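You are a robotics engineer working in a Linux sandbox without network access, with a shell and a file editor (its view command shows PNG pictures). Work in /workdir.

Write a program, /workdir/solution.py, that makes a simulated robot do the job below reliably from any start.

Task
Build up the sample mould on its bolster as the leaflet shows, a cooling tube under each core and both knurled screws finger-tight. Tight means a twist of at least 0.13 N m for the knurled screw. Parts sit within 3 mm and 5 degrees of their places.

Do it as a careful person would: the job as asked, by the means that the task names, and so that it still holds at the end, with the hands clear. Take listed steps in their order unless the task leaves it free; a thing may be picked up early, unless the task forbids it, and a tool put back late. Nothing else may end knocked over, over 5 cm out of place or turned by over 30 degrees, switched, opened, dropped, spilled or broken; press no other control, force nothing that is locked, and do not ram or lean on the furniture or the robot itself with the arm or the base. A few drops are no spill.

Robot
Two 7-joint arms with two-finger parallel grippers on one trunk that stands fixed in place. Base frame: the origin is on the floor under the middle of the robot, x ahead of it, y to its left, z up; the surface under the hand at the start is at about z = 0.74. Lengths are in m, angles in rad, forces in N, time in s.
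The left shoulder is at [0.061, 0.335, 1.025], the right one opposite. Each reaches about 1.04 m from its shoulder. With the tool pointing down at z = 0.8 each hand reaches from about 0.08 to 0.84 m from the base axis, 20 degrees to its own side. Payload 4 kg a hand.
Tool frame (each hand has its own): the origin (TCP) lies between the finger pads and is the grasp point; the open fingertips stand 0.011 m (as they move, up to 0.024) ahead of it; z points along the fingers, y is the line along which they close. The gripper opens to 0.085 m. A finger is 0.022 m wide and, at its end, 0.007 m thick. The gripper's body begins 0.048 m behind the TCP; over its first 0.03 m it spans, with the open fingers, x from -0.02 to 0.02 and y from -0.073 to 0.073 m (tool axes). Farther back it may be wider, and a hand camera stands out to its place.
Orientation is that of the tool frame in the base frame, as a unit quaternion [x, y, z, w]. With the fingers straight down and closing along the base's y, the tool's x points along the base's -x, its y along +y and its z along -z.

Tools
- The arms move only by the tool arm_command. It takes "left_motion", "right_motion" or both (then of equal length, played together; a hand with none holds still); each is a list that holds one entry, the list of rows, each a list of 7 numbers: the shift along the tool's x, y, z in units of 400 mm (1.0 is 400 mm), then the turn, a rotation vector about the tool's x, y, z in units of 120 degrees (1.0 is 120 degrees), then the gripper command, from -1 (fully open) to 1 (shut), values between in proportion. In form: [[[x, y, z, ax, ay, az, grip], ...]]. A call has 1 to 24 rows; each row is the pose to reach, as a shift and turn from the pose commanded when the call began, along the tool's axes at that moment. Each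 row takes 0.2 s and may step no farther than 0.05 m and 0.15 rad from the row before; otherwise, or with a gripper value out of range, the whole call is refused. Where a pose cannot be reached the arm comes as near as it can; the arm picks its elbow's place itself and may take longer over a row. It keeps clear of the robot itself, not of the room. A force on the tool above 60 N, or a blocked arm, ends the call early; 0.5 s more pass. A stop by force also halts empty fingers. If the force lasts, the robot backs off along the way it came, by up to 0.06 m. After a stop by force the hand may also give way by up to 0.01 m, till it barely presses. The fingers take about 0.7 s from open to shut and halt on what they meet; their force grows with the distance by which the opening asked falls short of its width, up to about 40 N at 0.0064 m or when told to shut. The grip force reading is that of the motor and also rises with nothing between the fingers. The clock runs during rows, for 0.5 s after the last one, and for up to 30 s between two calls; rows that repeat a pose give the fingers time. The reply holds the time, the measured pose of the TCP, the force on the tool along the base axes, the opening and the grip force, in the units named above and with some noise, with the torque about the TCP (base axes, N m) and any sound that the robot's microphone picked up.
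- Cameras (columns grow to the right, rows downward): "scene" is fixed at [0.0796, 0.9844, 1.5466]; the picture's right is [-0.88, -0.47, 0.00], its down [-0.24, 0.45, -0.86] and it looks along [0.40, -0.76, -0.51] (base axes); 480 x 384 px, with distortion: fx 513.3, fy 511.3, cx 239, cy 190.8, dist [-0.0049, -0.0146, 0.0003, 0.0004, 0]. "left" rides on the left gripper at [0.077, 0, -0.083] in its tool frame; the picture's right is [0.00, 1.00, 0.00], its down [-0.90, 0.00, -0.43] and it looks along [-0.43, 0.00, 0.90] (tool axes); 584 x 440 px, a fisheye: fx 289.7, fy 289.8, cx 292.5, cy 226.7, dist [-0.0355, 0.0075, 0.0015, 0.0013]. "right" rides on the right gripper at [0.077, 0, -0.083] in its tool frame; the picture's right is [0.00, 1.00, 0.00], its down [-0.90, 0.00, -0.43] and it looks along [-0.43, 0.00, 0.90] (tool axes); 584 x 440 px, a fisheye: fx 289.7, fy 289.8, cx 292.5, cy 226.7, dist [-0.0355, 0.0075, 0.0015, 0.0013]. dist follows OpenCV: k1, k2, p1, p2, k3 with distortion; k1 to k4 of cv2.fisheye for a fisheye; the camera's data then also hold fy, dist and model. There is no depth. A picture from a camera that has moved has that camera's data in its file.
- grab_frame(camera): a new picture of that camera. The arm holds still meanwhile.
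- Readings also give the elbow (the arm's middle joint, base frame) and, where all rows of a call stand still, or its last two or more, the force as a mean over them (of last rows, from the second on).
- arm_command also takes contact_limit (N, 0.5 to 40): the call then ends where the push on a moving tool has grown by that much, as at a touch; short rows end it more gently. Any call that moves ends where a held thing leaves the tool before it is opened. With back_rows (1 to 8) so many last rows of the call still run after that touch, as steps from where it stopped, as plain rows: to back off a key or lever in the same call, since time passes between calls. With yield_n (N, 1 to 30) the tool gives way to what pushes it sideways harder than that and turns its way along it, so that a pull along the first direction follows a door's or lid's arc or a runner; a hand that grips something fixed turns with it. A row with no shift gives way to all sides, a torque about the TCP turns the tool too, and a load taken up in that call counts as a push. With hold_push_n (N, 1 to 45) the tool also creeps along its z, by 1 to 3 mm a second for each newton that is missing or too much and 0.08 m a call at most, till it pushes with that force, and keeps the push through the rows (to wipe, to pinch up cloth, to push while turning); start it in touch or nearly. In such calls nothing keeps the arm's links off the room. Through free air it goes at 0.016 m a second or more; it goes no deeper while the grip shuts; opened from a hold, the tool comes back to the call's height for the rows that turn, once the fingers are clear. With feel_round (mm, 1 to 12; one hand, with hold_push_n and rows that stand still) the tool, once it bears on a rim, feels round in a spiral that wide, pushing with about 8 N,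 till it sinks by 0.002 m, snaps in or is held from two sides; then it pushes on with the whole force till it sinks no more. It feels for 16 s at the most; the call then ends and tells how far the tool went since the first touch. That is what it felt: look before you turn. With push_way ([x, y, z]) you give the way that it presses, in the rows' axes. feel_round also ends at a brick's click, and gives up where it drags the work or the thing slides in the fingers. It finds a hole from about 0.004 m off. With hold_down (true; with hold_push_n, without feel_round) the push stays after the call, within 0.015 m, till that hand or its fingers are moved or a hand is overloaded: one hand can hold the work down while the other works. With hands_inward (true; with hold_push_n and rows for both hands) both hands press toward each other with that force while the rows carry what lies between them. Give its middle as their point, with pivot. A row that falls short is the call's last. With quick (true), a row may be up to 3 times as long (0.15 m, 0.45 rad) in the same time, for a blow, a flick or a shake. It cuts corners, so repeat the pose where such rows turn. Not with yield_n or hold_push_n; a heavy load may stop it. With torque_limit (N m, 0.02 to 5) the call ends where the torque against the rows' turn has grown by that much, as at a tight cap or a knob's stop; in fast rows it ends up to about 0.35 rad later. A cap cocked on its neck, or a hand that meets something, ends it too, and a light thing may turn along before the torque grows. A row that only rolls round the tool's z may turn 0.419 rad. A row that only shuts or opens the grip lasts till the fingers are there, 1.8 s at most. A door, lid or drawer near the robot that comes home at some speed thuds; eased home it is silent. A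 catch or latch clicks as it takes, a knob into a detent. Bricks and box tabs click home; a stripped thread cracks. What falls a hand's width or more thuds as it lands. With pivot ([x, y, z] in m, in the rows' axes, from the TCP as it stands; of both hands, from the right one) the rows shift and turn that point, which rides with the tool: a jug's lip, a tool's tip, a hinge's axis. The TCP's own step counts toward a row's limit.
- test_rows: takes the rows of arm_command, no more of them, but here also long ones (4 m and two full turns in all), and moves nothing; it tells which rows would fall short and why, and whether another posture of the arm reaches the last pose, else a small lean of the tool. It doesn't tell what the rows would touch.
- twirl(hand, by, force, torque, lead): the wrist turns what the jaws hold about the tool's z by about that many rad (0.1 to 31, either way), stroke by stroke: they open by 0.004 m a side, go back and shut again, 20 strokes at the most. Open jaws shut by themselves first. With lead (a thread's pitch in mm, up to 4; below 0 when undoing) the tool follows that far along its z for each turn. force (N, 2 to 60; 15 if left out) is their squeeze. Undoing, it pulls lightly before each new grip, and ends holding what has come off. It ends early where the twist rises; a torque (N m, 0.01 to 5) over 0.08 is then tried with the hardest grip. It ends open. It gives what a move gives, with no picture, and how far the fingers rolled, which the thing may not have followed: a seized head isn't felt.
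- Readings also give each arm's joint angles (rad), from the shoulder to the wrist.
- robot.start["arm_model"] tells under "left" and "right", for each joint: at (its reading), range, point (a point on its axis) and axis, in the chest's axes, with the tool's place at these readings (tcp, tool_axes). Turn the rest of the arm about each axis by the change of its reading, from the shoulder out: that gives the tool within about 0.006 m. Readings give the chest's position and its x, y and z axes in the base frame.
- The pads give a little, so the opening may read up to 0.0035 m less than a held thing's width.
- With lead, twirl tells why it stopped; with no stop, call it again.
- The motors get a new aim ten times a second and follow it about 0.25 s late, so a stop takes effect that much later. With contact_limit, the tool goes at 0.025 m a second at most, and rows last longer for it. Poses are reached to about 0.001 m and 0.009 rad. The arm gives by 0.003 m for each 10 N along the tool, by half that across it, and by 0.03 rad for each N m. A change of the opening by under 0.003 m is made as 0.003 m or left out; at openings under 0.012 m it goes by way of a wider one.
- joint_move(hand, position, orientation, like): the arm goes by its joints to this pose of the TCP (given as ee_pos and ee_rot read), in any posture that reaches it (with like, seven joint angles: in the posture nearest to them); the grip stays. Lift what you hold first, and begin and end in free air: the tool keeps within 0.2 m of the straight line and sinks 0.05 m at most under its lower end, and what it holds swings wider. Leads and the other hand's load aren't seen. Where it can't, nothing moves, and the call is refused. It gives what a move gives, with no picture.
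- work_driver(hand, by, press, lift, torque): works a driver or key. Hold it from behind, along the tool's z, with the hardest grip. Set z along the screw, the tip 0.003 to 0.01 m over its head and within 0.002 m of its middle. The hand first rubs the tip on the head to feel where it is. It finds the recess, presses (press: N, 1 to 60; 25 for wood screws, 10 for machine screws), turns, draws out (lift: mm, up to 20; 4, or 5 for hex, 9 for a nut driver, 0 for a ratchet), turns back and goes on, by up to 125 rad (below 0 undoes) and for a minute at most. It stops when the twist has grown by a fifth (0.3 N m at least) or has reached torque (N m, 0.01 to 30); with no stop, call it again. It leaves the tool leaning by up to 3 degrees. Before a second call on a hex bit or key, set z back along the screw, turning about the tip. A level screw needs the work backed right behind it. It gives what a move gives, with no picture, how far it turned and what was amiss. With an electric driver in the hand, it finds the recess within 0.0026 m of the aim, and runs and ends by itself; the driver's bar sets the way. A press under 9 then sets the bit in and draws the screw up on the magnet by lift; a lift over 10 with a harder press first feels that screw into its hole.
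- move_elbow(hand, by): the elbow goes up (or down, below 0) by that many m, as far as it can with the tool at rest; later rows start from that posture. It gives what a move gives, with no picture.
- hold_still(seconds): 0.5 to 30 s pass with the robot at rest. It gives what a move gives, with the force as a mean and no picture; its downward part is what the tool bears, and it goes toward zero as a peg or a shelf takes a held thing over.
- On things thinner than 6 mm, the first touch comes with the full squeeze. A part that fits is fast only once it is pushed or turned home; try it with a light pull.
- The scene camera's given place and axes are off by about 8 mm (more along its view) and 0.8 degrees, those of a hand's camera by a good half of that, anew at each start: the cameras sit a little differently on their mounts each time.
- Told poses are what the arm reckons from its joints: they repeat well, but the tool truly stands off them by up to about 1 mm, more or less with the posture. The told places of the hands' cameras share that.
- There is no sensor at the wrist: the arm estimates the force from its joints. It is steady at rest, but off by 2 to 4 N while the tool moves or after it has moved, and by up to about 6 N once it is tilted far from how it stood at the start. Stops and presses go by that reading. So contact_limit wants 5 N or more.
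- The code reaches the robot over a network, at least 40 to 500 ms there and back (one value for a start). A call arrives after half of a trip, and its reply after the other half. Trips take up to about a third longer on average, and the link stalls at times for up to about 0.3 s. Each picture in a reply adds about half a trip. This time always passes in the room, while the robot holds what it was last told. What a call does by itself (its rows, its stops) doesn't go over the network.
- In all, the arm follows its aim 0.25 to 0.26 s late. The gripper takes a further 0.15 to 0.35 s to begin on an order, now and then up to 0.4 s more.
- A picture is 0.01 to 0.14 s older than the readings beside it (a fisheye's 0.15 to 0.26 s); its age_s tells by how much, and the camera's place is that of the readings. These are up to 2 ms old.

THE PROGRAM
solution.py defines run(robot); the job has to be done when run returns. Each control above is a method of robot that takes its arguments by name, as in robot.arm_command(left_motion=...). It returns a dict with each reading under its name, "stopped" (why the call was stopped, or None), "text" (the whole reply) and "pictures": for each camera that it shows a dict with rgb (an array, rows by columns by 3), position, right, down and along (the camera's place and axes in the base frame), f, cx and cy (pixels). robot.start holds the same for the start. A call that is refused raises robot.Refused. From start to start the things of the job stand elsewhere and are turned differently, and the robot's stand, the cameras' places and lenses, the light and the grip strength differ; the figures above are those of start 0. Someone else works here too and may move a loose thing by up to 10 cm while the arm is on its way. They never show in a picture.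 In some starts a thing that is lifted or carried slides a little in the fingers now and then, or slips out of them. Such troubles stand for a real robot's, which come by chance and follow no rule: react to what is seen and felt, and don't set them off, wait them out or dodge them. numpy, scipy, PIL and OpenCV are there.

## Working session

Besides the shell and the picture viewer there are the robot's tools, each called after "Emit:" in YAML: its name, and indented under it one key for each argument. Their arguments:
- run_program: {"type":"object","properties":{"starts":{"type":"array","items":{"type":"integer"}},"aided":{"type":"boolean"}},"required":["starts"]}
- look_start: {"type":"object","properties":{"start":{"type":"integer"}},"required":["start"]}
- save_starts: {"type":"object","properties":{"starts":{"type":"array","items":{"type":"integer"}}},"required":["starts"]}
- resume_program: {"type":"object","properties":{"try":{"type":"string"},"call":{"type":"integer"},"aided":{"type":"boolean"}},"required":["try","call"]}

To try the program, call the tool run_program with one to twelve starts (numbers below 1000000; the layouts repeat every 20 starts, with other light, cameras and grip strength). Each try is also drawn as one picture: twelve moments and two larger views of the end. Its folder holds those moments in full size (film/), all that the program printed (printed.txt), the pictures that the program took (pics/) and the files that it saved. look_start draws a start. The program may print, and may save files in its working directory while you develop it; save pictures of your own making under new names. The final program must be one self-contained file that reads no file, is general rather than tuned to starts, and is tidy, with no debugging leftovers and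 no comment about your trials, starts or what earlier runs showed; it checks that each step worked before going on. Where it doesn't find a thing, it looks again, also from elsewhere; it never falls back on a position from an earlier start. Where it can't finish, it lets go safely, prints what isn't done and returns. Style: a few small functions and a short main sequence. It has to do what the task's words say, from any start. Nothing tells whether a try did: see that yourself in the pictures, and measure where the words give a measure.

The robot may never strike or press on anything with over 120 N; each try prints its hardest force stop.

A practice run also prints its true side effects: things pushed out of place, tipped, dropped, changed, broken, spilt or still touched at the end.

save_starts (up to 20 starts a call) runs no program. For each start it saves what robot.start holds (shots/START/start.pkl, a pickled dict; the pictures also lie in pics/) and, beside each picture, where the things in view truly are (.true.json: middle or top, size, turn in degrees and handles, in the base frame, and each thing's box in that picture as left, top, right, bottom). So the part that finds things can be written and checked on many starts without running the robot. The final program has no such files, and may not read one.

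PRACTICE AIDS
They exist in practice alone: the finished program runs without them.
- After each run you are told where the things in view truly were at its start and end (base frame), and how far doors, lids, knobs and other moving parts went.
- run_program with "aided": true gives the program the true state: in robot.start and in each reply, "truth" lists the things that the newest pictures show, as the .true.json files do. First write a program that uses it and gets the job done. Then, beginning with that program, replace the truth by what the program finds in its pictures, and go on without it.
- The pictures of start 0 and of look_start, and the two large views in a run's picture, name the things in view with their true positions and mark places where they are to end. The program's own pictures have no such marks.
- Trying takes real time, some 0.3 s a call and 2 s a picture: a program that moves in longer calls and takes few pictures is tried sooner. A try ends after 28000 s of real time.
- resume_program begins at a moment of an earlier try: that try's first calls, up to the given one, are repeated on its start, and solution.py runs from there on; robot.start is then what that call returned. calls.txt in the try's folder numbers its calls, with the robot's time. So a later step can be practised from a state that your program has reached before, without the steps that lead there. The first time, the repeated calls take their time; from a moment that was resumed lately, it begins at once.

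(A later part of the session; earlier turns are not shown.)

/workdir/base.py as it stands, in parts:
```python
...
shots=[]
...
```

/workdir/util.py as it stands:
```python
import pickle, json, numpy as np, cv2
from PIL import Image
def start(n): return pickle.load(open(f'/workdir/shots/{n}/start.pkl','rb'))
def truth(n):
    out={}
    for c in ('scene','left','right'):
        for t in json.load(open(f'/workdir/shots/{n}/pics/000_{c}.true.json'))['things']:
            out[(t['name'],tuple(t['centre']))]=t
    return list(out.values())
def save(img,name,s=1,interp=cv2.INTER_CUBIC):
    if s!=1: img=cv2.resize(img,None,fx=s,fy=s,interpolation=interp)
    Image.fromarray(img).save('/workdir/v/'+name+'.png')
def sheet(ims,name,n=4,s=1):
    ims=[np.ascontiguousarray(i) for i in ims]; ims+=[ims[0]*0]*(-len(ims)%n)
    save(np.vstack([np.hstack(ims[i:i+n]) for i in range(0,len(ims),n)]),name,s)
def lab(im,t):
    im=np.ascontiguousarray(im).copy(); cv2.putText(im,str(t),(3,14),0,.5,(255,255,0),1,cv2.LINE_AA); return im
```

View /workdir/v/a.png

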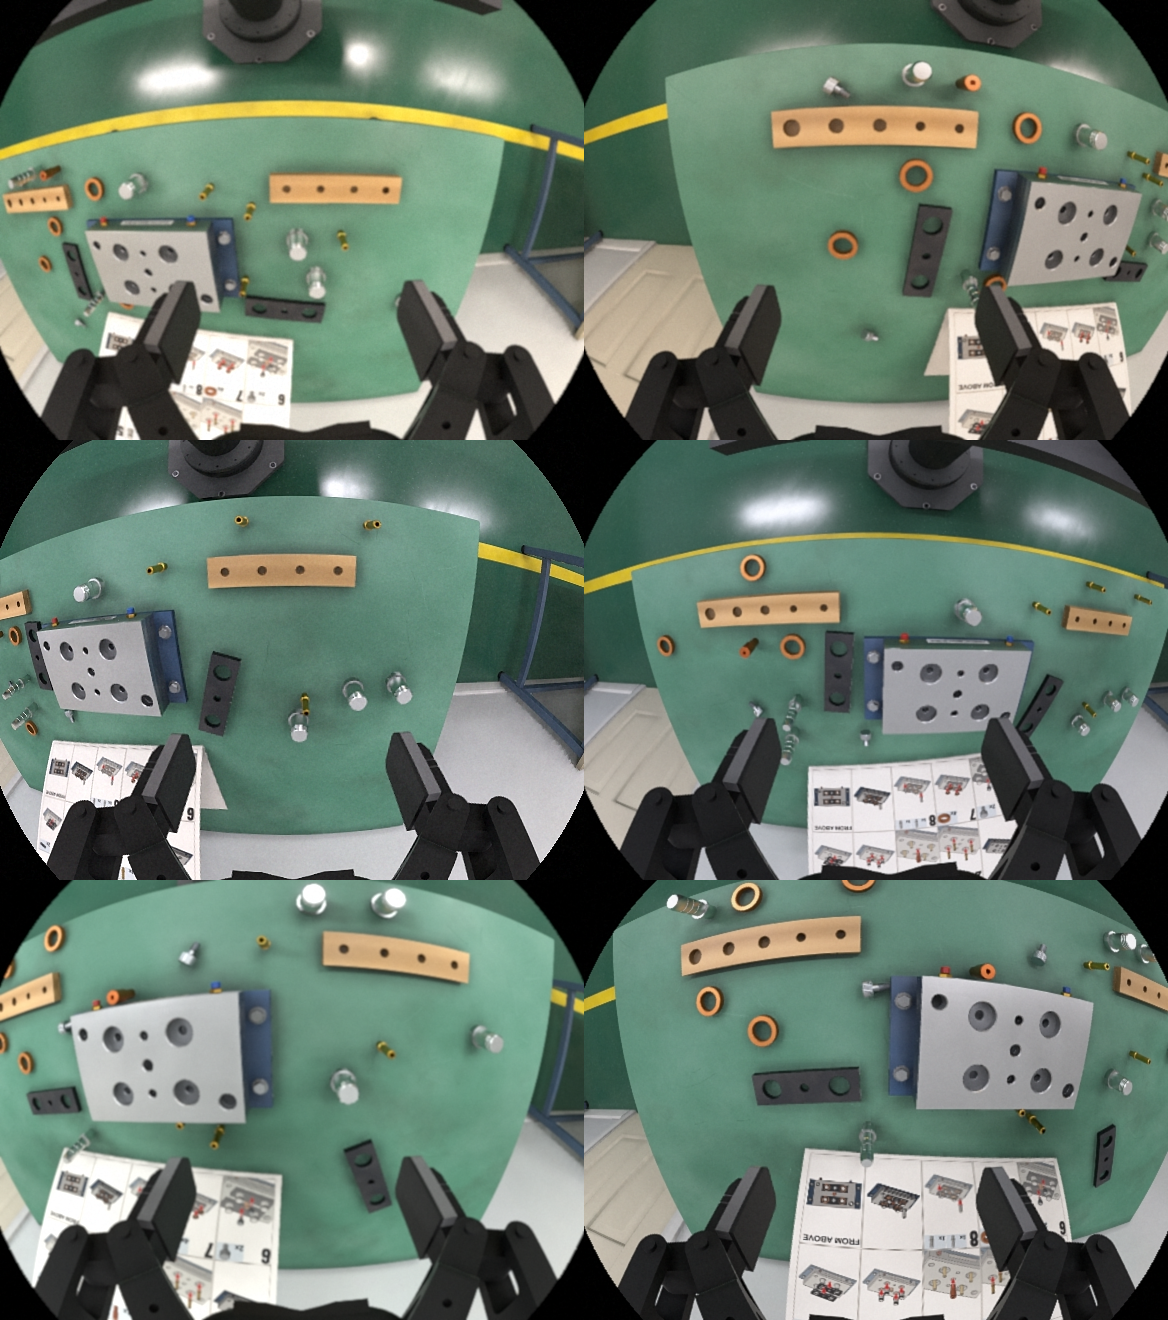

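```bash
cd /workdir; python -c "
import pickle
from util import *
S=pickle.load(open('runs/003_start0/shots.pkl','rb'))
sheet([S[i]['pic']['rgb'][:330] for i in (20,21,22,23,24,25,26,5)],'a',2)
for i in (20,21,22,23,24,25,26,5): print(S[i]['tag'],S[i]['p'],S[i]['q'].round(2))
"; head -c 2500 runs/005_start2/printed.txt
```

```text
ring [ 0.673  -0.4822  0.7971] [0.26 0.88 0.43 1.78 1.32 0.19 1.02]
screw [ 0.8173 -0.4486  0.7867] [-0.22  1.   -0.14  1.39  1.22  0.13  1.95]
thin [ 0.7628 -0.2857  0.8462] [ 0.01  0.8  -0.11  1.63  1.44  0.12  1.69]
thick [ 0.4687 -0.3881  0.8779] [-0.79  0.64 -1.1   2.53  2.11  0.9   0.84]
puller [ 0.4748 -0.3181  0.8772] [-0.84  0.99 -1.5   2.53  2.01  1.21  1.21]
core [0.748  0.3375 0.8065] [0.2  0.86 0.16 1.67 1.74 0.17 1.01]
tube [0.6086 0.2114 0.816 ] [ 0.43  0.76 -0.12  1.92  1.53  0.66  0.77]
bolster [ 0.6463 -0.1213  0.8734] [ 0.82  1.36  1.76  1.05 -1.47  1.84 -3.06]
tube w 0.0096 0.0096 (0, array([ 0., -0., 26.])) (0, array([-1., -0., 27.])) ([0.368, 0.341, 0.775], 0, array([ 0., -0., 27.]))
core w 0.026 0.026 (0, array([ 0.,  0., 26.])) (1, array([ 0., -0., 26.])) ([0.545, 0.106, 0.776], 0, array([ 1.,  0., 26.]))
tube w 0.0096 0.0096 (0, array([ 1.,  0., 26.])) (0, array([ 1.,  0., 26.])) ([0.617, 0.126, 0.776], 0, array([ 0.,  0., 25.]))
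tube w 0.01 0.01 (1, array([ 0.,  0., 26.])) (0, array([-0., -0., 26.])) ([0.531, 0.158, 0.776], 0, array([ 0.,  0., 26.]))
tube w 0.01 0.01 (1, array([-1.,  0., 27.])) (0, array([ 0.,  0., 27.])) ([0.386, 0.299, 0.775], 0, array([ 0., -1., 27.]))
core w 0.0252 0.0252 (0, array([-1., -0., 27.])) (0, array([-0., -0., 28.])) ([0.525, 0.321, 0.773], 0, array([-1.,  0., 29.]))
ring w 0.04 0.04 (0, array([ 1., -0., 19.])) (0, array([ 0., -0., 19.])) ([0.649, -0.593, 0.758], 0, array([ 1., -1., 18.]))
ring w 0.0392 0.0392 (0, array([ 1., -0., 19.])) (0, array([ 1.,  0., 19.])) ([0.578, -0.554, 0.757], 0, array([ 1., -0., 20.]))
ring w 0.0396 0.0396 (0, array([-2., -0., 19.])) (0, array([-1.,  0., 20.])) ([0.382, -0.467, 0.756], 0, array([-1.,  0., 19.]))
ring w 0.0396 0.0388 (0, array([-0., -0., 20.])) (1, array([ 0., -0., 20.])) ([0.408, -0.227, 0.755], 0, array([ 0.,  1., 21.]))
pillar w 0.02 0.02 (1, array([ 0.,  0., 42.])) (1, array([ 0., -0., 42.])) ([0.394, -0.162, 0.796], 0, array([-0., -0., 41.]))
```

View /workdir/v/a.png

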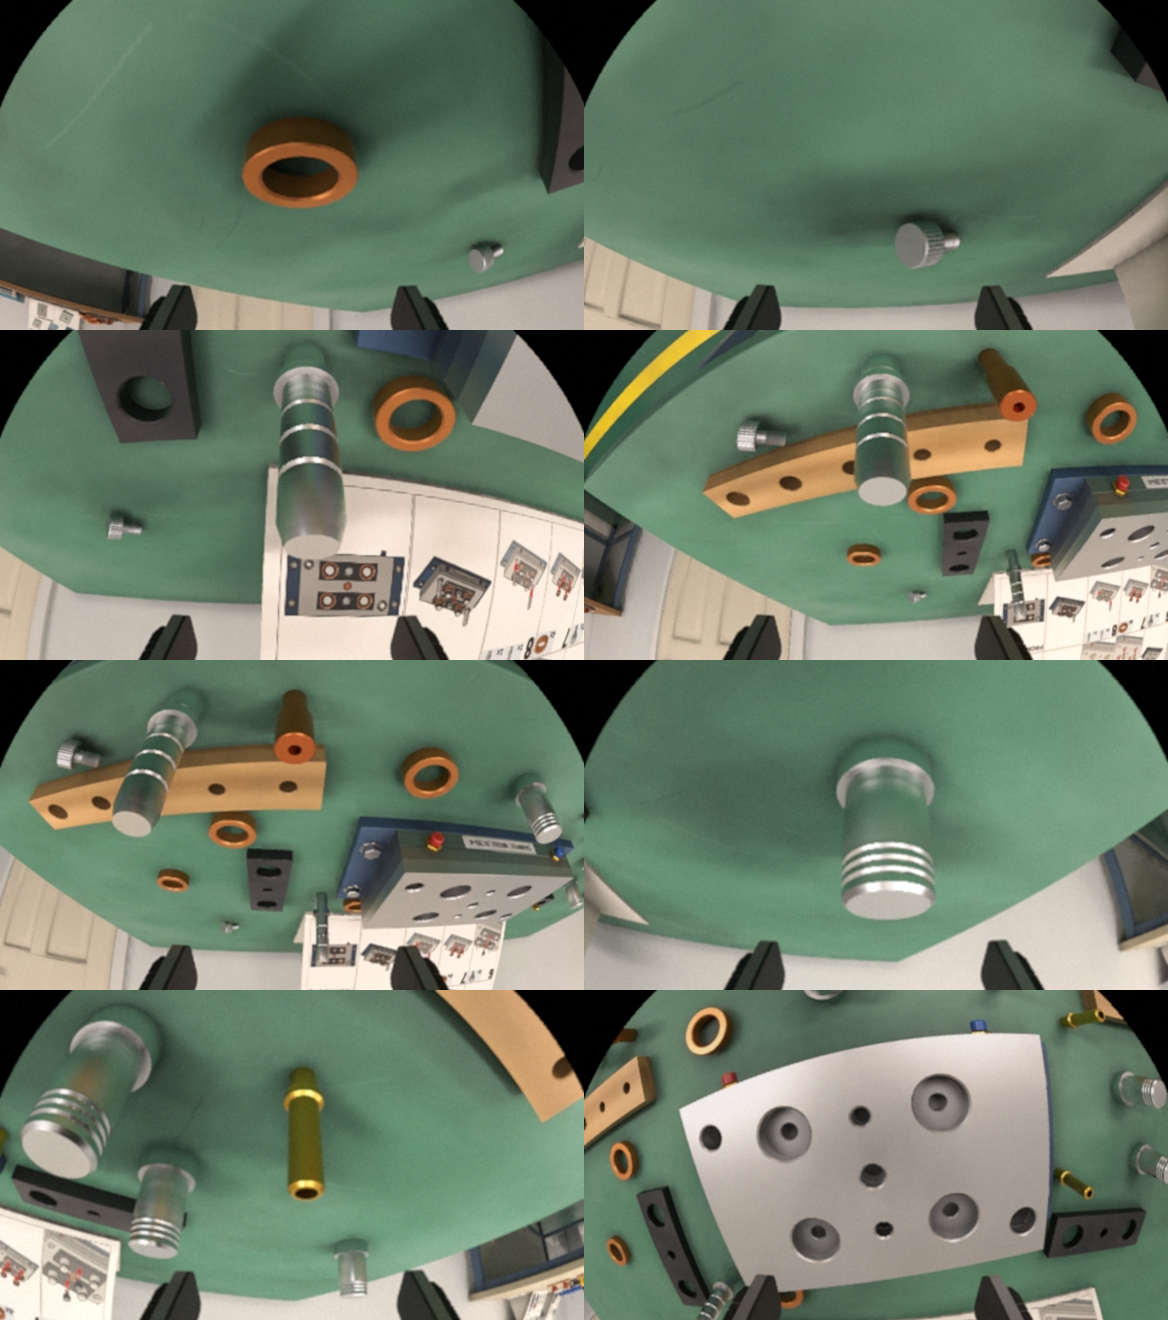

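```bash
mkdir -p /workdir/src; cd /workdir; cat > k1.py <<'EOF'
import numpy as np, pickle
from scipy.spatial.transform import Rotation as Rot
from util import *
np.set_printoptions(precision=4,suppress=True,linewidth=160)
for n in (0,1):
  s=start(n)
  print(s['chest position'],s['chest axes'])
  for side in ('left','right'):
    m=s['arm_model'][side]; ax=np.array(m['axis']); pt=np.array(m['point']); tcp=np.array(m['tcp']); R=np.array(m['tool_axes']).T
    for i in range(7):
        Q=Rot.from_rotvec(-ax[i]*m['at'][i]).as_matrix()
        ax[i+1:]=ax[i+1:]@Q.T; pt[i+1:]=(pt[i+1:]-pt[i])@Q.T+pt[i]; tcp=Q@(tcp-pt[i])+pt[i]; R=Q@R
    if n==0: print(side); print(np.c_[ax,pt]); print(tcp,R)
for n in range(20):
    s=start(n); print(n,np.round(s['chest position'],3),np.round(s['chest axes'][0],3),np.round(s['left_ee_pos'],2),np.round(s['right_ee_pos'],2))
EOF
python k1.py
```

```text
[-0.0001, -0.0, 1.0249] [[1.0, 0.0004, 0.0], [-0.0004, 1.0, 0.0], [0.0, 0.0, 1.0]]
left
[[ 0.      0.     -1.      0.06    0.33   -0.1284]
 [ 0.0001  1.      0.      0.06    0.3353  0.    ]
 [-0.      0.0001  1.0001  0.06    0.3418  0.2104]
 [-0.      1.     -0.0001  0.06    0.3354  0.4208]
 [ 0.      0.0001  1.      0.06    0.329   0.6292]
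 [-0.0001  1.     -0.      0.06    0.3288  0.7351]
 [ 0.0001  0.      1.      0.06    0.3287  0.9026]]
[0.06   0.3287 1.0446] [[-1.      0.0001  0.0001]
 [-0.0001 -1.      0.    ]
 [ 0.0001  0.      1.    ]]
right
[[ 0.      0.      1.      0.06   -0.33   -0.1284]
 [-0.0001  1.      0.      0.06   -0.3354  0.    ]
 [ 0.0001  0.     -1.      0.06   -0.3418  0.2104]
 [-0.      1.     -0.      0.06   -0.3354  0.4208]
 [ 0.0001 -0.     -1.      0.06   -0.329   0.6292]
 [-0.0001  0.9999 -0.      0.06   -0.3289  0.7351]
 [ 0.     -0.     -1.      0.06   -0.3287  0.9025]]
[ 0.0599 -0.3287  1.0446] [[-1.      0.0001 -0.    ]
 [-0.0001 -1.      0.    ]
 [-0.      0.      1.    ]]
[0.0001, 0.0, 1.0247] [[1.0, 0.0004, 0.0], [-0.0004, 1.0, 0.0], [0.0, 0.0, 1.0]]
0 [-0.    -0.     1.025] [1. 0. 0.] [0.44 0.12 1.06] [ 0.54 -0.42  1.01]
1 [0.    0.    1.025] [1. 0. 0.] [0.42 0.18 1.08] [ 0.52 -0.16  1.01]
2 [0.    0.    1.025] [1. 0. 0.] [0.37 0.03 1.02] [ 0.54 -0.38  1.02]
3 [-0.    -0.     1.025] [1. 0. 0.] [0.44 0.11 1.09] [ 0.47 -0.27  1.02]
4 [ 0.    -0.     1.025] [1. 0. 0.] [0.38 0.   1.01] [ 0.53 -0.39  1.01]
5 [ 0.    -0.     1.025] [1. 0. 0.] [0.47 0.27 1.09] [ 0.53 -0.13  1.02]
6 [ 0.    -0.     1.025] [1. 0. 0.] [0.41 0.21 1.1 ] [ 0.45 -0.12  1.06]
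7 [-0.    -0.     1.025] [1. 0. 0.] [0.49 0.24 1.04] [ 0.42 -0.2   1.09]
8 [-0.     0.     1.025] [1. 0. 0.] [0.49 0.31 1.08] [ 0.38 -0.02  1.06]
9 [-0.     0.     1.025] [1. 0. 0.] [0.54 0.08 1.05] [ 0.47 -0.36  1.04]
10 [ 0.    -0.     1.025] [1. 0. 0.] [0.49 0.24 1.06] [ 0.43 -0.16  1.08]
11 [0.    0.    1.025] [1. 0. 0.] [0.44 0.13 1.07] [ 0.5  -0.21  1.  ]
12 [ 0.    -0.     1.025] [1. 0. 0.] [0.5  0.21 1.03] [ 0.52 -0.16  1.  ]
13 [-0.    -0.     1.025] [1. 0. 0.] [0.51 0.2  1.01] [ 0.53 -0.13  1.02]
14 [-0.     0.     1.025] [1. 0. 0.] [0.5  0.21 1.02] [ 0.44 -0.14  1.09]
15 [0.    0.    1.025] [1. 0. 0.] [0.49 0.24 1.08] [ 0.49 -0.24  1.04]
16 [ 0.    -0.     1.025] [1. 0. 0.] [0.42 0.19 1.1 ] [ 0.49 -0.24  1.05]
17 [-0.     0.     1.025] [1. 0. 0.] [0.49 0.23 1.03] [ 0.44 -0.15  1.09]
18 [ 0.    -0.     1.025] [1. 0. 0.] [0.5  0.21 1.02] [ 0.48 -0.26  1.  ]
19 [-0.     0.     1.025] [1. 0. 0.] [0.42 0.19 1.07] [ 0.49 -0.23  1.05]
```

```bash
cd /workdir; cat > src/x_arm.py <<'EOF'
import numpy as np, cv2, pickle, time
from scipy.spatial.transform import Rotation as Rot
def rot_z(a):
    c,s=np.cos(a),np.sin(a); return np.array([[c,-s,0],[s,c,0],[0,0,1.]])
def rot_y(a):
    c,s=np.cos(a),np.sin(a); return np.array([[c,0,s],[0,1.,0],[-s,0,c]])
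def frame(heading,tilt=0.):
    return rot_z(heading)@rot_y(-tilt)@np.diag([1.,-1,-1])
UPPER,FORE,HAND=.4208,.3143,.3095
LIMIT=np.array([3.05,2.19,3.05,2.53,3.05,2.04,3.05])
LENS=np.array([.077,0,-.083])
class Arm:
    def __init__(s,robot,side):
        s.robot,s.side=robot,side; s.sign=1 if side=='left' else -1
        s.shoulder=np.array([.06,.33*s.sign,1.025]); s.signs=np.array([-s.sign,1,s.sign,1,s.sign,1,s.sign]); s.grip=-1.
        if robot: s.read(robot.start)
    def read(s,r):
        g=lambda k:np.array(r[s.side+'_'+k])
        s.reply=r; s.p=g('ee_pos'); s.R=Rot.from_quat(g('ee_rot')).as_matrix(); s.q=g('joint angles'); s.width=float(g('grip_width')); s.force=g('force')
        return r['stopped']
    def azimuth(s,p): return np.arctan2(p[1]-s.shoulder[1],p[0]-s.shoulder[0])
    def posture(s,p,R):
        w=p-HAND*R[:,2]-s.shoulder; d=np.linalg.norm(w)
        if not .25<d<.728: return None,-1.
        bend=np.arccos((d*d-UPPER**2-FORE**2)/(2*UPPER*FORE))
        lean=np.arccos(w[2]/d)-np.arccos((UPPER**2+d*d-FORE**2)/(2*UPPER*d)); az=np.arctan2(w[1],w[0])
        M=(rot_z(az)@rot_y(lean+bend)).T@R@rot_z(np.pi)
        best=None,-1.
        for flip in (1,-1):
            b=flip*np.arccos(np.clip(M[2,2],-1,1)); a=np.arctan2(flip*M[1,2],flip*M[0,2]) if abs(b)>1e-3 else 0.
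            N=(rot_z(a)@rot_y(b)).T@M
            q=np.array([az,lean,0,bend,a,b,np.arctan2(N[1,0],N[0,0])])*s.signs
            margin=(LIMIT-abs(q))[[0,1,4,5,6]].min()
            if margin>best[1]: best=q,margin
        return best
    def forward(s,q):
        a=q*s.signs; R=rot_z(a[0])@rot_y(a[1]); p=s.shoulder+UPPER*R[:,2]
        R=R@rot_z(a[2])@rot_y(a[3]); p=p+FORE*R[:,2]
        R=R@rot_z(a[4])@rot_y(a[5])@rot_z(a[6]+np.pi)
        return p+HAND*R[:,2],R
    def jump(s,p,R):
        q,_=s.posture(p,R); s.like=q
        return s.read(s.robot.joint_move(hand=s.side,position=list(map(float,p)),orientation=list(map(float,Rot.from_matrix(R).as_quat())),like=list(map(float,q))))
    def line(s,p=None,R=None,width=None,step=.045,rest=0,**kw):
        if width is not None: s.grip=float(1-2*width/.085)
        d=np.zeros(3) if p is None else s.R.T@(p-s.p); v=np.zeros(3) if R is None else Rot.from_matrix(s.R.T@R).as_rotvec()
        n=max(1,int(np.ceil(max(np.linalg.norm(d)/step,np.linalg.norm(v)/.14))))
        rows=[[*map(float,np.r_[d/.4,v/np.radians(120)]*min(k,n)/n),s.grip] for k in range(1,n+rest+1)]
        return s.read(s.robot.arm_command(**{s.side+'_motion':[rows]},**kw))
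    def picture(s):
        return s.robot.grab_frame(camera=s.side)
    def park(s):
        az=1.2*s.sign
        s.jump(s.shoulder+[.36*np.cos(az),.36*np.sin(az),.08],frame(az+.0))
shots=[]
def snap(a,tag):
    r=a.picture()
    shots.append(dict(tag=tag,hand=a.side,pic=r['pictures'][a.side],p=a.p,R=a.R,q=a.q,w=a.width,truth=r.get('truth'),t=a.reply['t']))
def dump(): pickle.dump(shots,open('shots.pkl','wb'))
EOF
cat > e5.py <<'EOF'
def run(robot):
    L,R=Arm(robot,'left'),Arm(robot,'right')
    log=open('log.txt','w')
    L.park(); R.park()
    for a,ys in ((L,(.46,.26,.06)),(R,(-.14,-.34,-.54))):
        for i,x in enumerate((.36,.56,.76)):
            for y in (ys if i%2==0 else ys[::-1]):
                c=np.array([x,y,1.12]); Rm=frame(a.azimuth(c),np.radians((12,25,30)[i])); p=c-Rm@LENS
                t0=a.reply['t']; w0=time.time()
                try: st=a.jump(p,Rm)
                except Exception as e: print('ref',x,y,repr(e)[:200]); continue
                print(a.side,x,y,round(a.reply['t']-t0,1),round(time.time()-w0,1),((a.p-p)*1e3).round(1),(Rot.from_matrix(a.R@Rm.T).as_rotvec()*1e3).round(0),(a.q-a.like).round(2),st,file=log)
                p0=a.p
                snap(a,'survey')
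                if x==.56 and y==ys[1]:
                    print(a.reply['text'],file=log)
                    a.read(robot.hold_still(seconds=.5)); print('  drift',((a.p-p0)*1e3).round(1),file=log); snap(a,'again')
        a.park()
    dump(); log.close()
EOF
cat src/x_arm.py e5.py > solution.py
python - <<'EOF'
import sys; sys.path.insert(0,'/workdir/src')
from x_arm import *
from util import *
for n in (0,1):
  s=start(n)
  for side in ('left','right'):
    a=Arm(None,side); a.read(s); p,R=a.forward(a.q); print((p-a.p).round(4),Rot.from_matrix(R@a.R.T).as_rotvec().round(3))
    q,m=a.posture(a.p,a.R); print(q,m, None if q is None else (a.forward(q)[0]-a.p).round(4))
    az=1.2*a.sign; print(a.posture(a.shoulder+[.36*np.cos(az),.36*np.sin(az),.08],frame(az)))
EOF
```

```text
[ 0.0069 -0.001  -0.0024] [ 0.    -0.001  0.001]
[0.50029378 0.309626   0.         1.42702656 0.         1.40494009
 2.64129888] 0.40870112373813194 [-0.  0. -0.]
(array([-1.20000000e+00,  1.11949405e-01,  0.00000000e+00,  1.55017932e+00,
        0.00000000e+00,  1.47946393e+00, -3.33981044e-16]), np.float64(0.5605360665386334))
[-0.0099  0.0004  0.006 ] [-0.001 -0.001 -0.   ]
[-1.76306329e-01  4.57085251e-01 -0.00000000e+00  1.39054705e+00
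 -3.66925830e-04  1.29199173e+00 -2.96318569e+00] 0.08681430749873442 [ 0. -0.  0.]
(array([-1.20000000e+00,  1.11949405e-01, -0.00000000e+00,  1.55017932e+00,
       -0.00000000e+00,  1.47946393e+00, -8.90516840e-17]), np.float64(0.5605360665386334))
[ 0.0052 -0.0005 -0.0015] [ 0.001  0.002 -0.002]
[ 3.97335680e-01  2.00885456e-01  0.00000000e+00  1.51241770e+00
 -1.86406257e-03  1.42751766e+00  2.74652243e+00] 0.3034775711528672 [ 0. -0.  0.]
(array([-1.20000000e+00,  1.11949405e-01,  0.00000000e+00,  1.55017932e+00,
        0.00000000e+00,  1.47946393e+00, -3.33981044e-16]), np.float64(0.5605360665386334))
[ 0.0078  0.0011 -0.004 ] [-0.    -0.002 -0.002]
[ 0.35969724  0.46422728 -0.          1.372394   -0.00388324  1.30356907
  2.78491819] 0.2650818115657607 [0. 0. 0.]
(array([-1.20000000e+00,  1.11949405e-01, -0.00000000e+00,  1.55017932e+00,
       -0.00000000e+00,  1.47946393e+00, -8.90516840e-17]), np.float64(0.5605360665386334))
```

Emit:
run_program:
  starts: [0,1]
  aided: true

```text
start 0: the program ran to its end; ended at 84 s after 44 calls; force stops 0; side effects: none; picture: runs/006_start0/film.png
truly, at the start (base frame, m): brass cooling tube middle [0.571, 0.192, 0.765], turned 74.0 degrees; mould core middle [0.651, 0.156, 0.766], turned 110.0 degrees; bronze stripper ring middle [0.654, -0.462, 0.746], turned 179.0 degrees; brass cooling tube middle [0.524, 0.056, 0.765], turned 148.0 degrees; mould core middle [0.481, -0.128, 0.766], turned 72.0 degrees; bronze stripper ring middle [0.485, -0.226, 0.746], turned -172.0 degrees; brass cooling tube middle [0.657, 0.037, 0.765], turned -143.0 degrees; mould core middle [0.712, 0.326, 0.766], turned -85.0 degrees; bronze stripper ring middle [0.557, -0.369, 0.746], turned 2.0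 degrees; brass cooling tube middle [0.494, -0.004, 0.765], turned 128.0 degrees; mould core middle [0.58, 0.124, 0.766], turned -144.0 degrees; bronze stripper ring middle [0.729, -0.23, 0.746], turned 88.0 degrees; keeper bar middle [0.727, 0.102, 0.746], turned -97.0 degrees; keeper bar middle [0.669, -0.348, 0.746], turned -6.0 degrees; copper sprue puller middle [0.441, -0.318, 0.764], turned -69.0 degrees; thick guide pillar middle [0.437, -0.378, 0.784], turned -44.0 degrees
truly, at the end (base frame, m): brass cooling tube middle [0.571, 0.192, 0.765], turned 74.0 degrees; mould core middle [0.651, 0.156, 0.766], turned 110.0 degrees; bronze stripper ring middle [0.654, -0.462, 0.746], turned 179.0 degrees; brass cooling tube middle [0.524, 0.056, 0.765], turned 148.0 degrees; mould core middle [0.481, -0.128, 0.766], turned 72.0 degrees; bronze stripper ring middle [0.485, -0.226, 0.746], turned -172.0 degrees; brass cooling tube middle [0.657, 0.037, 0.765], turned -143.0 degrees; mould core middle [0.712, 0.326, 0.766], turned -85.0 degrees; bronze stripper ring middle [0.557, -0.369, 0.746], turned 2.0 degrees; brass cooling tube middle [0.494, -0.004, 0.765], turned 128.0 degrees; mould core middle [0.58, 0.124, 0.766], turned -144.0 degrees; bronze stripper ring middle [0.729, -0.23, 0.746], turned 88.0 degrees; keeper bar middle [0.727, 0.102, 0.746], turned -97.0 degrees; keeper bar middle [0.669, -0.348, 0.746], turned -6.0 degrees; copper sprue puller middle [0.441, -0.318, 0.764], turned -69.0 degrees; thick guide pillar middle [0.437, -0.378, 0.784], turned -44.0 degrees

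start 1: the program ran to its end; ended at 70 s after 44 calls; force stops 0; side effects: none; picture: runs/006_start1/film.png
truly, at the start (base frame, m): brass cooling tube middle [0.378, 0.403, 0.765], turned 152.0 degrees; mould core middle [0.735, 0.366, 0.766], turned -80.0 degrees; bronze stripper ring middle [0.412, -0.135, 0.746], turned 106.0 degrees; brass cooling tube middle [0.485, -0.023, 0.765], turned 103.0 degrees; mould core middle [0.64, 0.333, 0.766], turned -177.0 degrees; bronze stripper ring middle [0.69, -0.269, 0.746], turned -70.0 degrees; brass cooling tube middle [0.48, 0.41, 0.765], turned 136.0 degrees; mould core middle [0.803, 0.197, 0.766], turned -156.0 degrees; bronze stripper ring middle [0.55, -0.494, 0.746], turned 177.0 degrees; brass cooling tube middle [0.384, 0.01, 0.765], turned 78.0 degrees; mould core middle [0.703, 0.166, 0.766], turned -179.0 degrees; bronze stripper ring middle [0.743, -0.387, 0.746], turned -79.0 degrees; keeper bar middle [0.565, 0.23, 0.746], turned -139.0 degrees; keeper bar middle [0.576, -0.289, 0.746], turned -108.0 degrees; copper sprue puller middle [0.392, -0.064, 0.764], turned 140.0 degrees; thick guide pillar middle [0.71, -0.201, 0.784], turned -12.0 degrees
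truly, at the end (base frame, m): brass cooling tube middle [0.378, 0.403, 0.765], turned 152.0 degrees; mould core middle [0.735, 0.366, 0.766], turned -80.0 degrees; bronze stripper ring middle [0.412, -0.135, 0.746], turned 106.0 degrees; brass cooling tube middle [0.485, -0.023, 0.765], turned 103.0 degrees; mould core middle [0.64, 0.333, 0.766], turned -177.0 degrees; bronze stripper ring middle [0.69, -0.269, 0.746], turned -70.0 degrees; brass cooling tube middle [0.48, 0.41, 0.765], turned 136.0 degrees; mould core middle [0.803, 0.197, 0.766], turned -156.0 degrees; bronze stripper ring middle [0.55, -0.494, 0.746], turned 177.0 degrees; brass cooling tube middle [0.384, 0.01, 0.765], turned 78.0 degrees; mould core middle [0.703, 0.166, 0.766], turned -179.0 degrees; bronze stripper ring middle [0.743, -0.387, 0.746], turned -79.0 degrees; keeper bar middle [0.565, 0.23, 0.746], turned -139.0 degrees; keeper bar middle [0.576, -0.289, 0.746], turned -108.0 degrees; copper sprue puller middle [0.392, -0.064, 0.764], turned 140.0 degrees; thick guide pillar middle [0.71, -0.201, 0.784], turned -12.0 degrees
```

```bash
cd /workdir; cat runs/006_start0/printed.txt; head -c 3800 runs/006_start0/log.txt; python -c "
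import pickle
from util import *
S=pickle.load(open('runs/006_start0/shots.pkl','rb'))
sheet([lab(s['pic']['rgb'],s['tag']) for s in S],'a',5,.6)
for i,s in enumerate(S):
  if s['tag']=='again':
    a,b=S[i-1]['pic'],s['pic']; print(np.array(a['position'])-b['position'],a['age_s'],cv2.phaseCorrelate(np.float32(a['rgb'][50:250,150:450,0]),np.float32(b['rgb'][50:250,150:450,0])))
"
```

```text
left 0.36 0.46 11.6 1.9 [ 0.3 -0.   0.5] [ 0. -1. -4.] [ 0.01 -0.    0.01 -0.    0.    0.    0.01] None
left 0.36 0.26 3.4 1.6 [-0.3 -0.1  0.2] [ 1. -4.  4.] [-0.01 -0.   -0.    0.   -0.    0.    0.01] None
left 0.36 0.06 3.1 1.5 [-0.4 -0.4 -0.4] [-1. -5.  3.] [-0.04 -0.   -0.04  0.    0.   -0.   -0.  ] None
left 0.56 0.06 2.8 1.2 [ 0.3 -0.1 -0.4] [ 0. -1. -2.] [-0.01  0.   -0.   -0.    0.    0.    0.01] None
left 0.56 0.26 2.6 1.2 [-0.1  0.8  0.6] [-5. -2. -3.] [-0.01 -0.   -0.    0.   -0.02 -0.    0.02] None
t: 31.5
left_ee_pos: [0.5255, 0.2656, 1.0128]
left_ee_rot: [0.974, -0.069, 0.217, 0.018]
left_force: [-0.5, -1.7, 1.4]
left_moment: [0.14, 0.0, 0.18]
left_grip_width: 0.0851
left_gripper_force: 0.0
left_joint angles: [0.127, 0.147, -0.002, 1.916, -0.016, 0.639, 0.023]
left_elbow: [0.1211, 0.328, 1.441]
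right_ee_pos: [0.1902, -0.6656, 1.105]
right_ee_rot: [0.825, -0.565, 0.0, -0.002]
right_force: [-0.2, 0.9, -0.7]
right_moment: [-0.16, 0.08, -0.07]
right_grip_width: 0.0851
right_gripper_force: 0.0
right_joint angles: [-1.115, 0.112, 0.105, 1.55, -0.016, 1.485, 0.021]
right_elbow: [0.076, -0.375, 1.4429]
chest position: [-0.0001, 0.0001, 1.0249]
chest axes: [[1.0, 0.0001, 0.0], [-0.0001, 1.0, 0.0], [0.0, 0.0, 1.0]]
  drift [ 0.1 -0.7 -0.5]
left 0.56 0.46 2.8 1.4 [-0.3  0.4  0.1] [-3.  3. -0.] [ 0.01  0.    0.02 -0.   -0.01  0.01  0.02] None
left 0.76 0.46 3.2 1.6 [ 0.7 -0.2 -0.2] [ 5.  4. -2.] [ 0.01  0.    0.01 -0.01 -0.01  0.01  0.01] None
left 0.76 0.26 2.5 1.1 [-0.5 -0.2  0.4] [-2.  1. -2.] [-0.01 -0.   -0.01 -0.    0.    0.    0.  ] None
left 0.76 0.06 2.5 1.3 [ 0.3  0.  -0.7] [-2. -0.  3.] [-0. -0.  0.  0. -0. -0.  0.] None
right 0.36 -0.14 39.2 3.4 [ 0.3  0.4 -0.1] [-1.  3.  0.] [-0.03  0.   -0.02 -0.   -0.    0.    0.01] None
right 0.36 -0.34 3.3 1.7 [-0.1  0.5  0.1] [ 1. -3.  5.] [ 0.01 -0.    0.01  0.    0.   -0.    0.01] None
right 0.36 -0.54 3.0 1.6 [-0.2 -0.4 -0.5] [ 6. -3. -2.] [ 0.05  0.    0.05  0.   -0.    0.    0.01] None
right 0.56 -0.54 2.7 1.2 [ 0.5  0.8 -0.3] [0. 5. 2.] [-0.03  0.   -0.03 -0.01  0.02  0.01 -0.01] None
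right 0.56 -0.34 2.7 1.2 [-0.3  1.  -0. ] [-0.  1.  4.] [-0.04  0.   -0.04 -0.    0.01  0.   -0.  ] None
t: 67.4
left_ee_pos: [0.1905, 0.6659, 1.1054]
left_ee_rot: [0.825, 0.565, 0.0, -0.001]
left_force: [-0.6, 0.0, 1.8]
left_moment: [-0.02, -0.13, 0.04]
left_grip_width: 0.0851
left_gripper_force: 0.1
left_joint angles: [-1.089, 0.108, 0.129, 1.553, -0.012, 1.478, 0.017]
left_elbow: [0.076, 0.3729, 1.4431]
right_ee_pos: [0.525, -0.3383, 1.0122]
right_ee_rot: [0.976, -0.008, 0.216, 0.002]
right_force: [-0.2, 0.3, -0.7]
right_moment: [-0.14, -0.11, -0.21]
right_grip_width: 0.0851
right_gripper_force: 0.0
right_joint angles: [-0.056, 0.14, -0.038, 1.925, 0.007, 0.642, -0.003]
right_elbow: [0.1179, -0.339, 1.442]
chest position: [-0.0001, -0.0, 1.0249]
chest axes: [[1.0, 0.0, 0.0], [0.0, 1.0, 0.0], [0.0, 0.0, 1.0]]
  drift [ 0.1 -1.  -0.1]
right 0.56 -0.14 2.9 1.4 [-0.2  0.3  0.2] [-4. -1. -1.] [-0.02  0.   -0.03 -0.    0.02  0.   -0.02] None
right 0.76 -0.14 3.1 1.5 [0.1 0.2 0.1] [-0.  5. -3.] [ 0.    0.    0.01 -0.01 -0.01  0.01  0.01] None
right 0.76 -0.34 2.5 1.0 [ 0.3 -0.1 -0.2] [ 4.  2. -1.] [ 0.    0.    0.   -0.   -0.01  0.    0.01] None
right 0.76 -0.54 2.4 1.1 [-0.4 -0.7  0.1] [ 5. -2.  2.] [ 0.   -0.    0.02  0.   -0.03 -0.    0.02] None
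[0.e+00 1.e-04 0.e+00] 0.19 ((-0.0637067973255796, 0.052718338255957065), 1.0705117118517558)
[0.e+00 1.e-04 1.e-04] 0.197 ((-0.24638306871693771, -0.06604665935191179), 1.0351762910207112)
```

View /workdir/v/a.png

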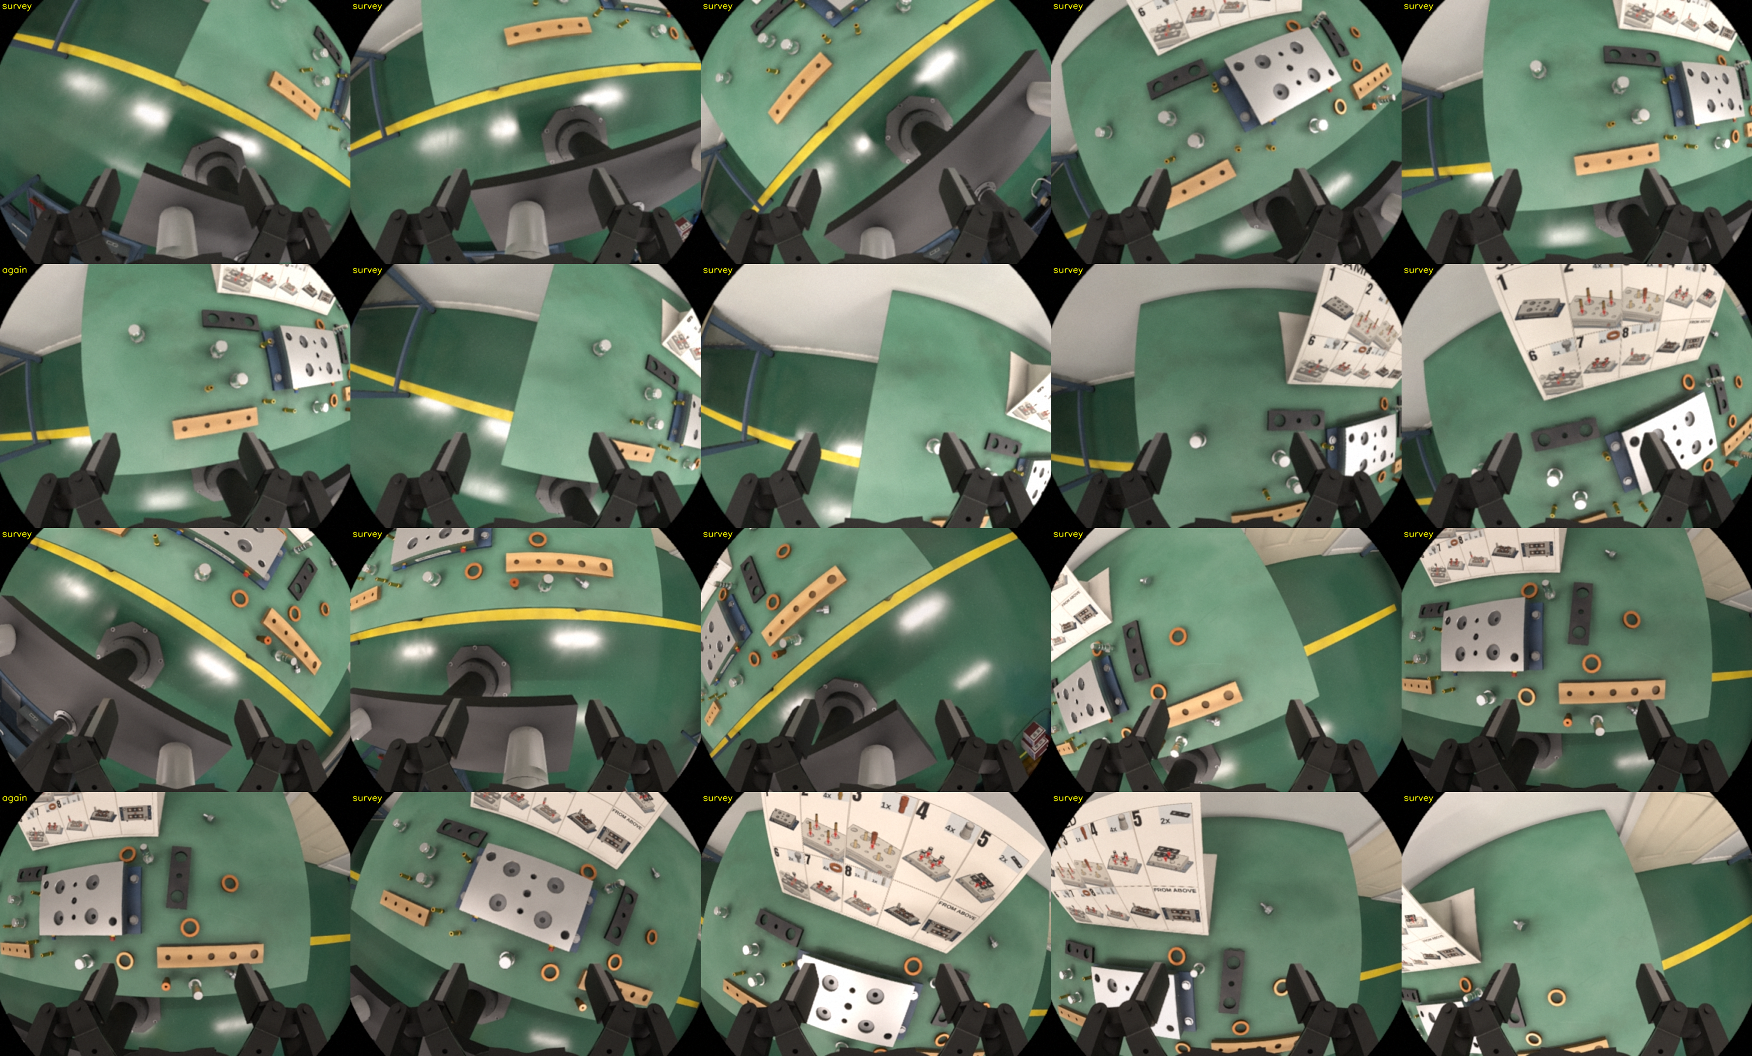

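```bash
cd /workdir; cat > src/x_view.py <<'EOF'
from scipy import ndimage as ndi
from scipy.optimize import least_squares
TABLE,DECK=.74,.792
def ramp(x,a,b): return np.clip((x-a)/(b-a),0,1)
class View:
    def __init__(s,pic,fix=np.zeros(6),open_hand=True):
        s.rgb=pic['rgb'].astype(np.float32)
        u,_,vt=np.linalg.svd(np.array([pic['right'],pic['down'],pic['along']]).T); s.R0=u@vt
        s.p0=np.array(pic['position']); s.k=np.array(pic['dist']); s.f=np.array([pic['f'],pic['fy']]); s.c=np.array([pic['cx'],pic['cy']]); s.correct(fix)
        rows,cols=np.indices(s.rgb.shape[:2])
        gap=open_hand&(abs(cols-s.c[0])<82)&(rows<405)
        s.clear=np.float32(((rows<268)|gap)&(np.hypot(cols-s.c[0],rows-s.c[1])<292))
    def correct(s,fix):
        s.R=s.R0@Rot.from_rotvec(fix[3:6]).as_matrix(); s.p=s.p0+s.R0@fix[:3]; return s
    def project(s,P):
        q=(np.asarray(P)-s.p)@s.R; r=np.hypot(q[...,0],q[...,1])+1e-12; t=np.arctan2(r,q[...,2]); t2=t*t
        d=t*(1+t2*(s.k[0]+t2*(s.k[1]+t2*(s.k[2]+t2*s.k[3]))))
        return q[...,:2]*(d/r)[...,None]*s.f+s.c
    def ray(s,uv):
        m=(np.asarray(uv,float)-s.c)/s.f; d=np.hypot(m[...,0],m[...,1])+1e-12; t=d.copy()
        for _ in range(6):
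            t2=t*t; t=d/(1+t2*(s.k[0]+t2*(s.k[1]+t2*(s.k[2]+t2*s.k[3]))))
        return np.concatenate([m*(np.sin(t)/d)[...,None],np.cos(t)[...,None]],-1)@s.R.T
    def onz(s,uv,z):
        r=s.ray(uv); return s.p+r*((z-s.p[2])/r[...,2])[...,None]
def pick_px(img,uv):
    uv=np.float32(uv); return cv2.remap(img,uv[...,0],uv[...,1],cv2.INTER_LINEAR)
def grid(lo,hi,res,z):
    x,y=np.meshgrid(np.arange(lo[0],hi[0],res),np.arange(lo[1],hi[1],res),indexing='ij')
    return np.stack([x,y,np.full_like(x,z)],-1)
HALF=np.array([.075,.115])
POCKETS=[(sx*.0355,sy*.045) for sx in (1,-1) for sy in (1,-1)]
BORES=[(.0355,0,.0055),(-.0355,0,.0055),(0,0,.0072),(.0475,.095,.0102),(-.0475,-.095,.0082)]
def rough_bolster(views):
    res=.003; lo,hi=(.15,-.55),(1.,.55); G=grid(lo,hi,res,DECK); best=(0,None)
    T=grid((-.069,-.108),(.0691,.1081),res,0)
    for v in views:
        uv=v.project(G); g=pick_px(np.log(v.rgb[...,[0,2]].mean(-1)+10),uv)
        for yaw in np.radians(np.arange(-30,31,3)):
            L=T@rot_z(yaw); t=np.zeros(T.shape[:2],np.float32)
            for x,y,r,dark in [(*b,1) for b in BORES]+[(*p,.0165,.5) for p in POCKETS]:
                t-=dark*ramp(np.hypot(L[...,0]-x,L[...,1]-y),r+.002,r-.002)
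            s=cv2.matchTemplate(g,t,cv2.TM_CCOEFF_NORMED); i=np.unravel_index(s.argmax(),s.shape)
            if s[i]>best[0]: best=s[i],np.r_[G[i][:2]-T[0,0,:2],yaw]
    return best
EOF
cat > t1.py <<'EOF'
exec(open('src/x_arm.py').read()); exec(open('src/x_view.py').read())
from util import *
ims=[];rel=[]
for n in range(20):
    s=start(n); V=[View(s['pictures'][c]) for c in ('left','right')]
    res=[rough_bolster([v]) for v in V]
    k=int(res[1][0]>res[0][0]); sc,b=res[k]
    print(n,[(round(float(r[0]),2),r[1].round(3).tolist()) for r in res])
    G=grid((-.1,-.15),(.1,.15),.001,DECK)@rot_z(b[2]).T+[b[0],b[1],0]
    ims.append(lab(np.uint8(pick_px(V[k].rgb,V[k].project(G)))[::-1,::-1],n))
    for t in truth(n): rel.append(rot_z(-b[2])@(np.array(t['centre'])-[b[0],b[1],0]))
rel=np.array(rel); print(rel.min(0),rel.max(0))
sheet(ims,'a',5)
EOF
python t1.py
```

```text
0 [(0.5, [0.621, -0.118, 0.0]), (0.89, [0.621, -0.115, 0.0])]
1 [(0.86, [0.573, -0.028, 0.0]), (0.88, [0.567, -0.019, 0.0])]
2 [(0.33, [0.573, -0.118, 0.0]), (0.88, [0.573, -0.121, 0.0])]
3 [(0.54, [0.621, -0.064, 0.0]), (0.53, [0.621, -0.064, 0.0])]
4 [(0.58, [0.522, -0.073, 0.0]), (0.91, [0.516, -0.079, 0.0])]
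5 [(0.79, [0.42, 0.026, 0.0]), (0.78, [0.411, 0.038, 0.0])]
6 [(0.91, [0.516, 0.029, 0.0]), (0.9, [0.519, 0.029, 0.0])]
7 [(0.81, [0.582, -0.082, 0.0]), (0.77, [0.567, -0.07, 0.0])]
8 [(0.87, [0.57, 0.023, 0.0]), (0.67, [0.558, 0.023, 0.0])]
9 [(0.9, [0.573, -0.115, 0.0]), (0.88, [0.573, -0.121, 0.0])]
10 [(0.88, [0.519, -0.016, 0.0]), (0.88, [0.513, -0.034, 0.0])]
11 [(0.5, [0.618, -0.073, 0.0]), (0.66, [0.624, -0.076, 0.0])]
12 [(0.51, [0.678, 0.02, 0.0]), (0.43, [0.672, 0.035, 0.0])]
13 [(0.88, [0.516, 0.026, 0.0]), (0.82, [0.522, 0.032, 0.0])]
14 [(0.84, [0.471, 0.026, 0.0]), (0.92, [0.462, 0.026, 0.0])]
15 [(0.88, [0.57, -0.022, 0.0]), (0.9, [0.573, -0.022, 0.0])]
16 [(0.84, [0.471, -0.028, 0.0]), (0.89, [0.471, -0.025, 0.0])]
17 [(0.54, [0.618, 0.074, 0.0]), (0.54, [0.609, 0.077, 0.0])]
18 [(0.88, [0.525, -0.067, 0.0]), (0.89, [0.516, -0.067, 0.0])]
19 [(0.7, [0.564, 0.026, 0.0]), (0.88, [0.564, 0.026, 0.0])]
[-0.214 -0.533  0.746] [0.236 0.504 0.784]
```

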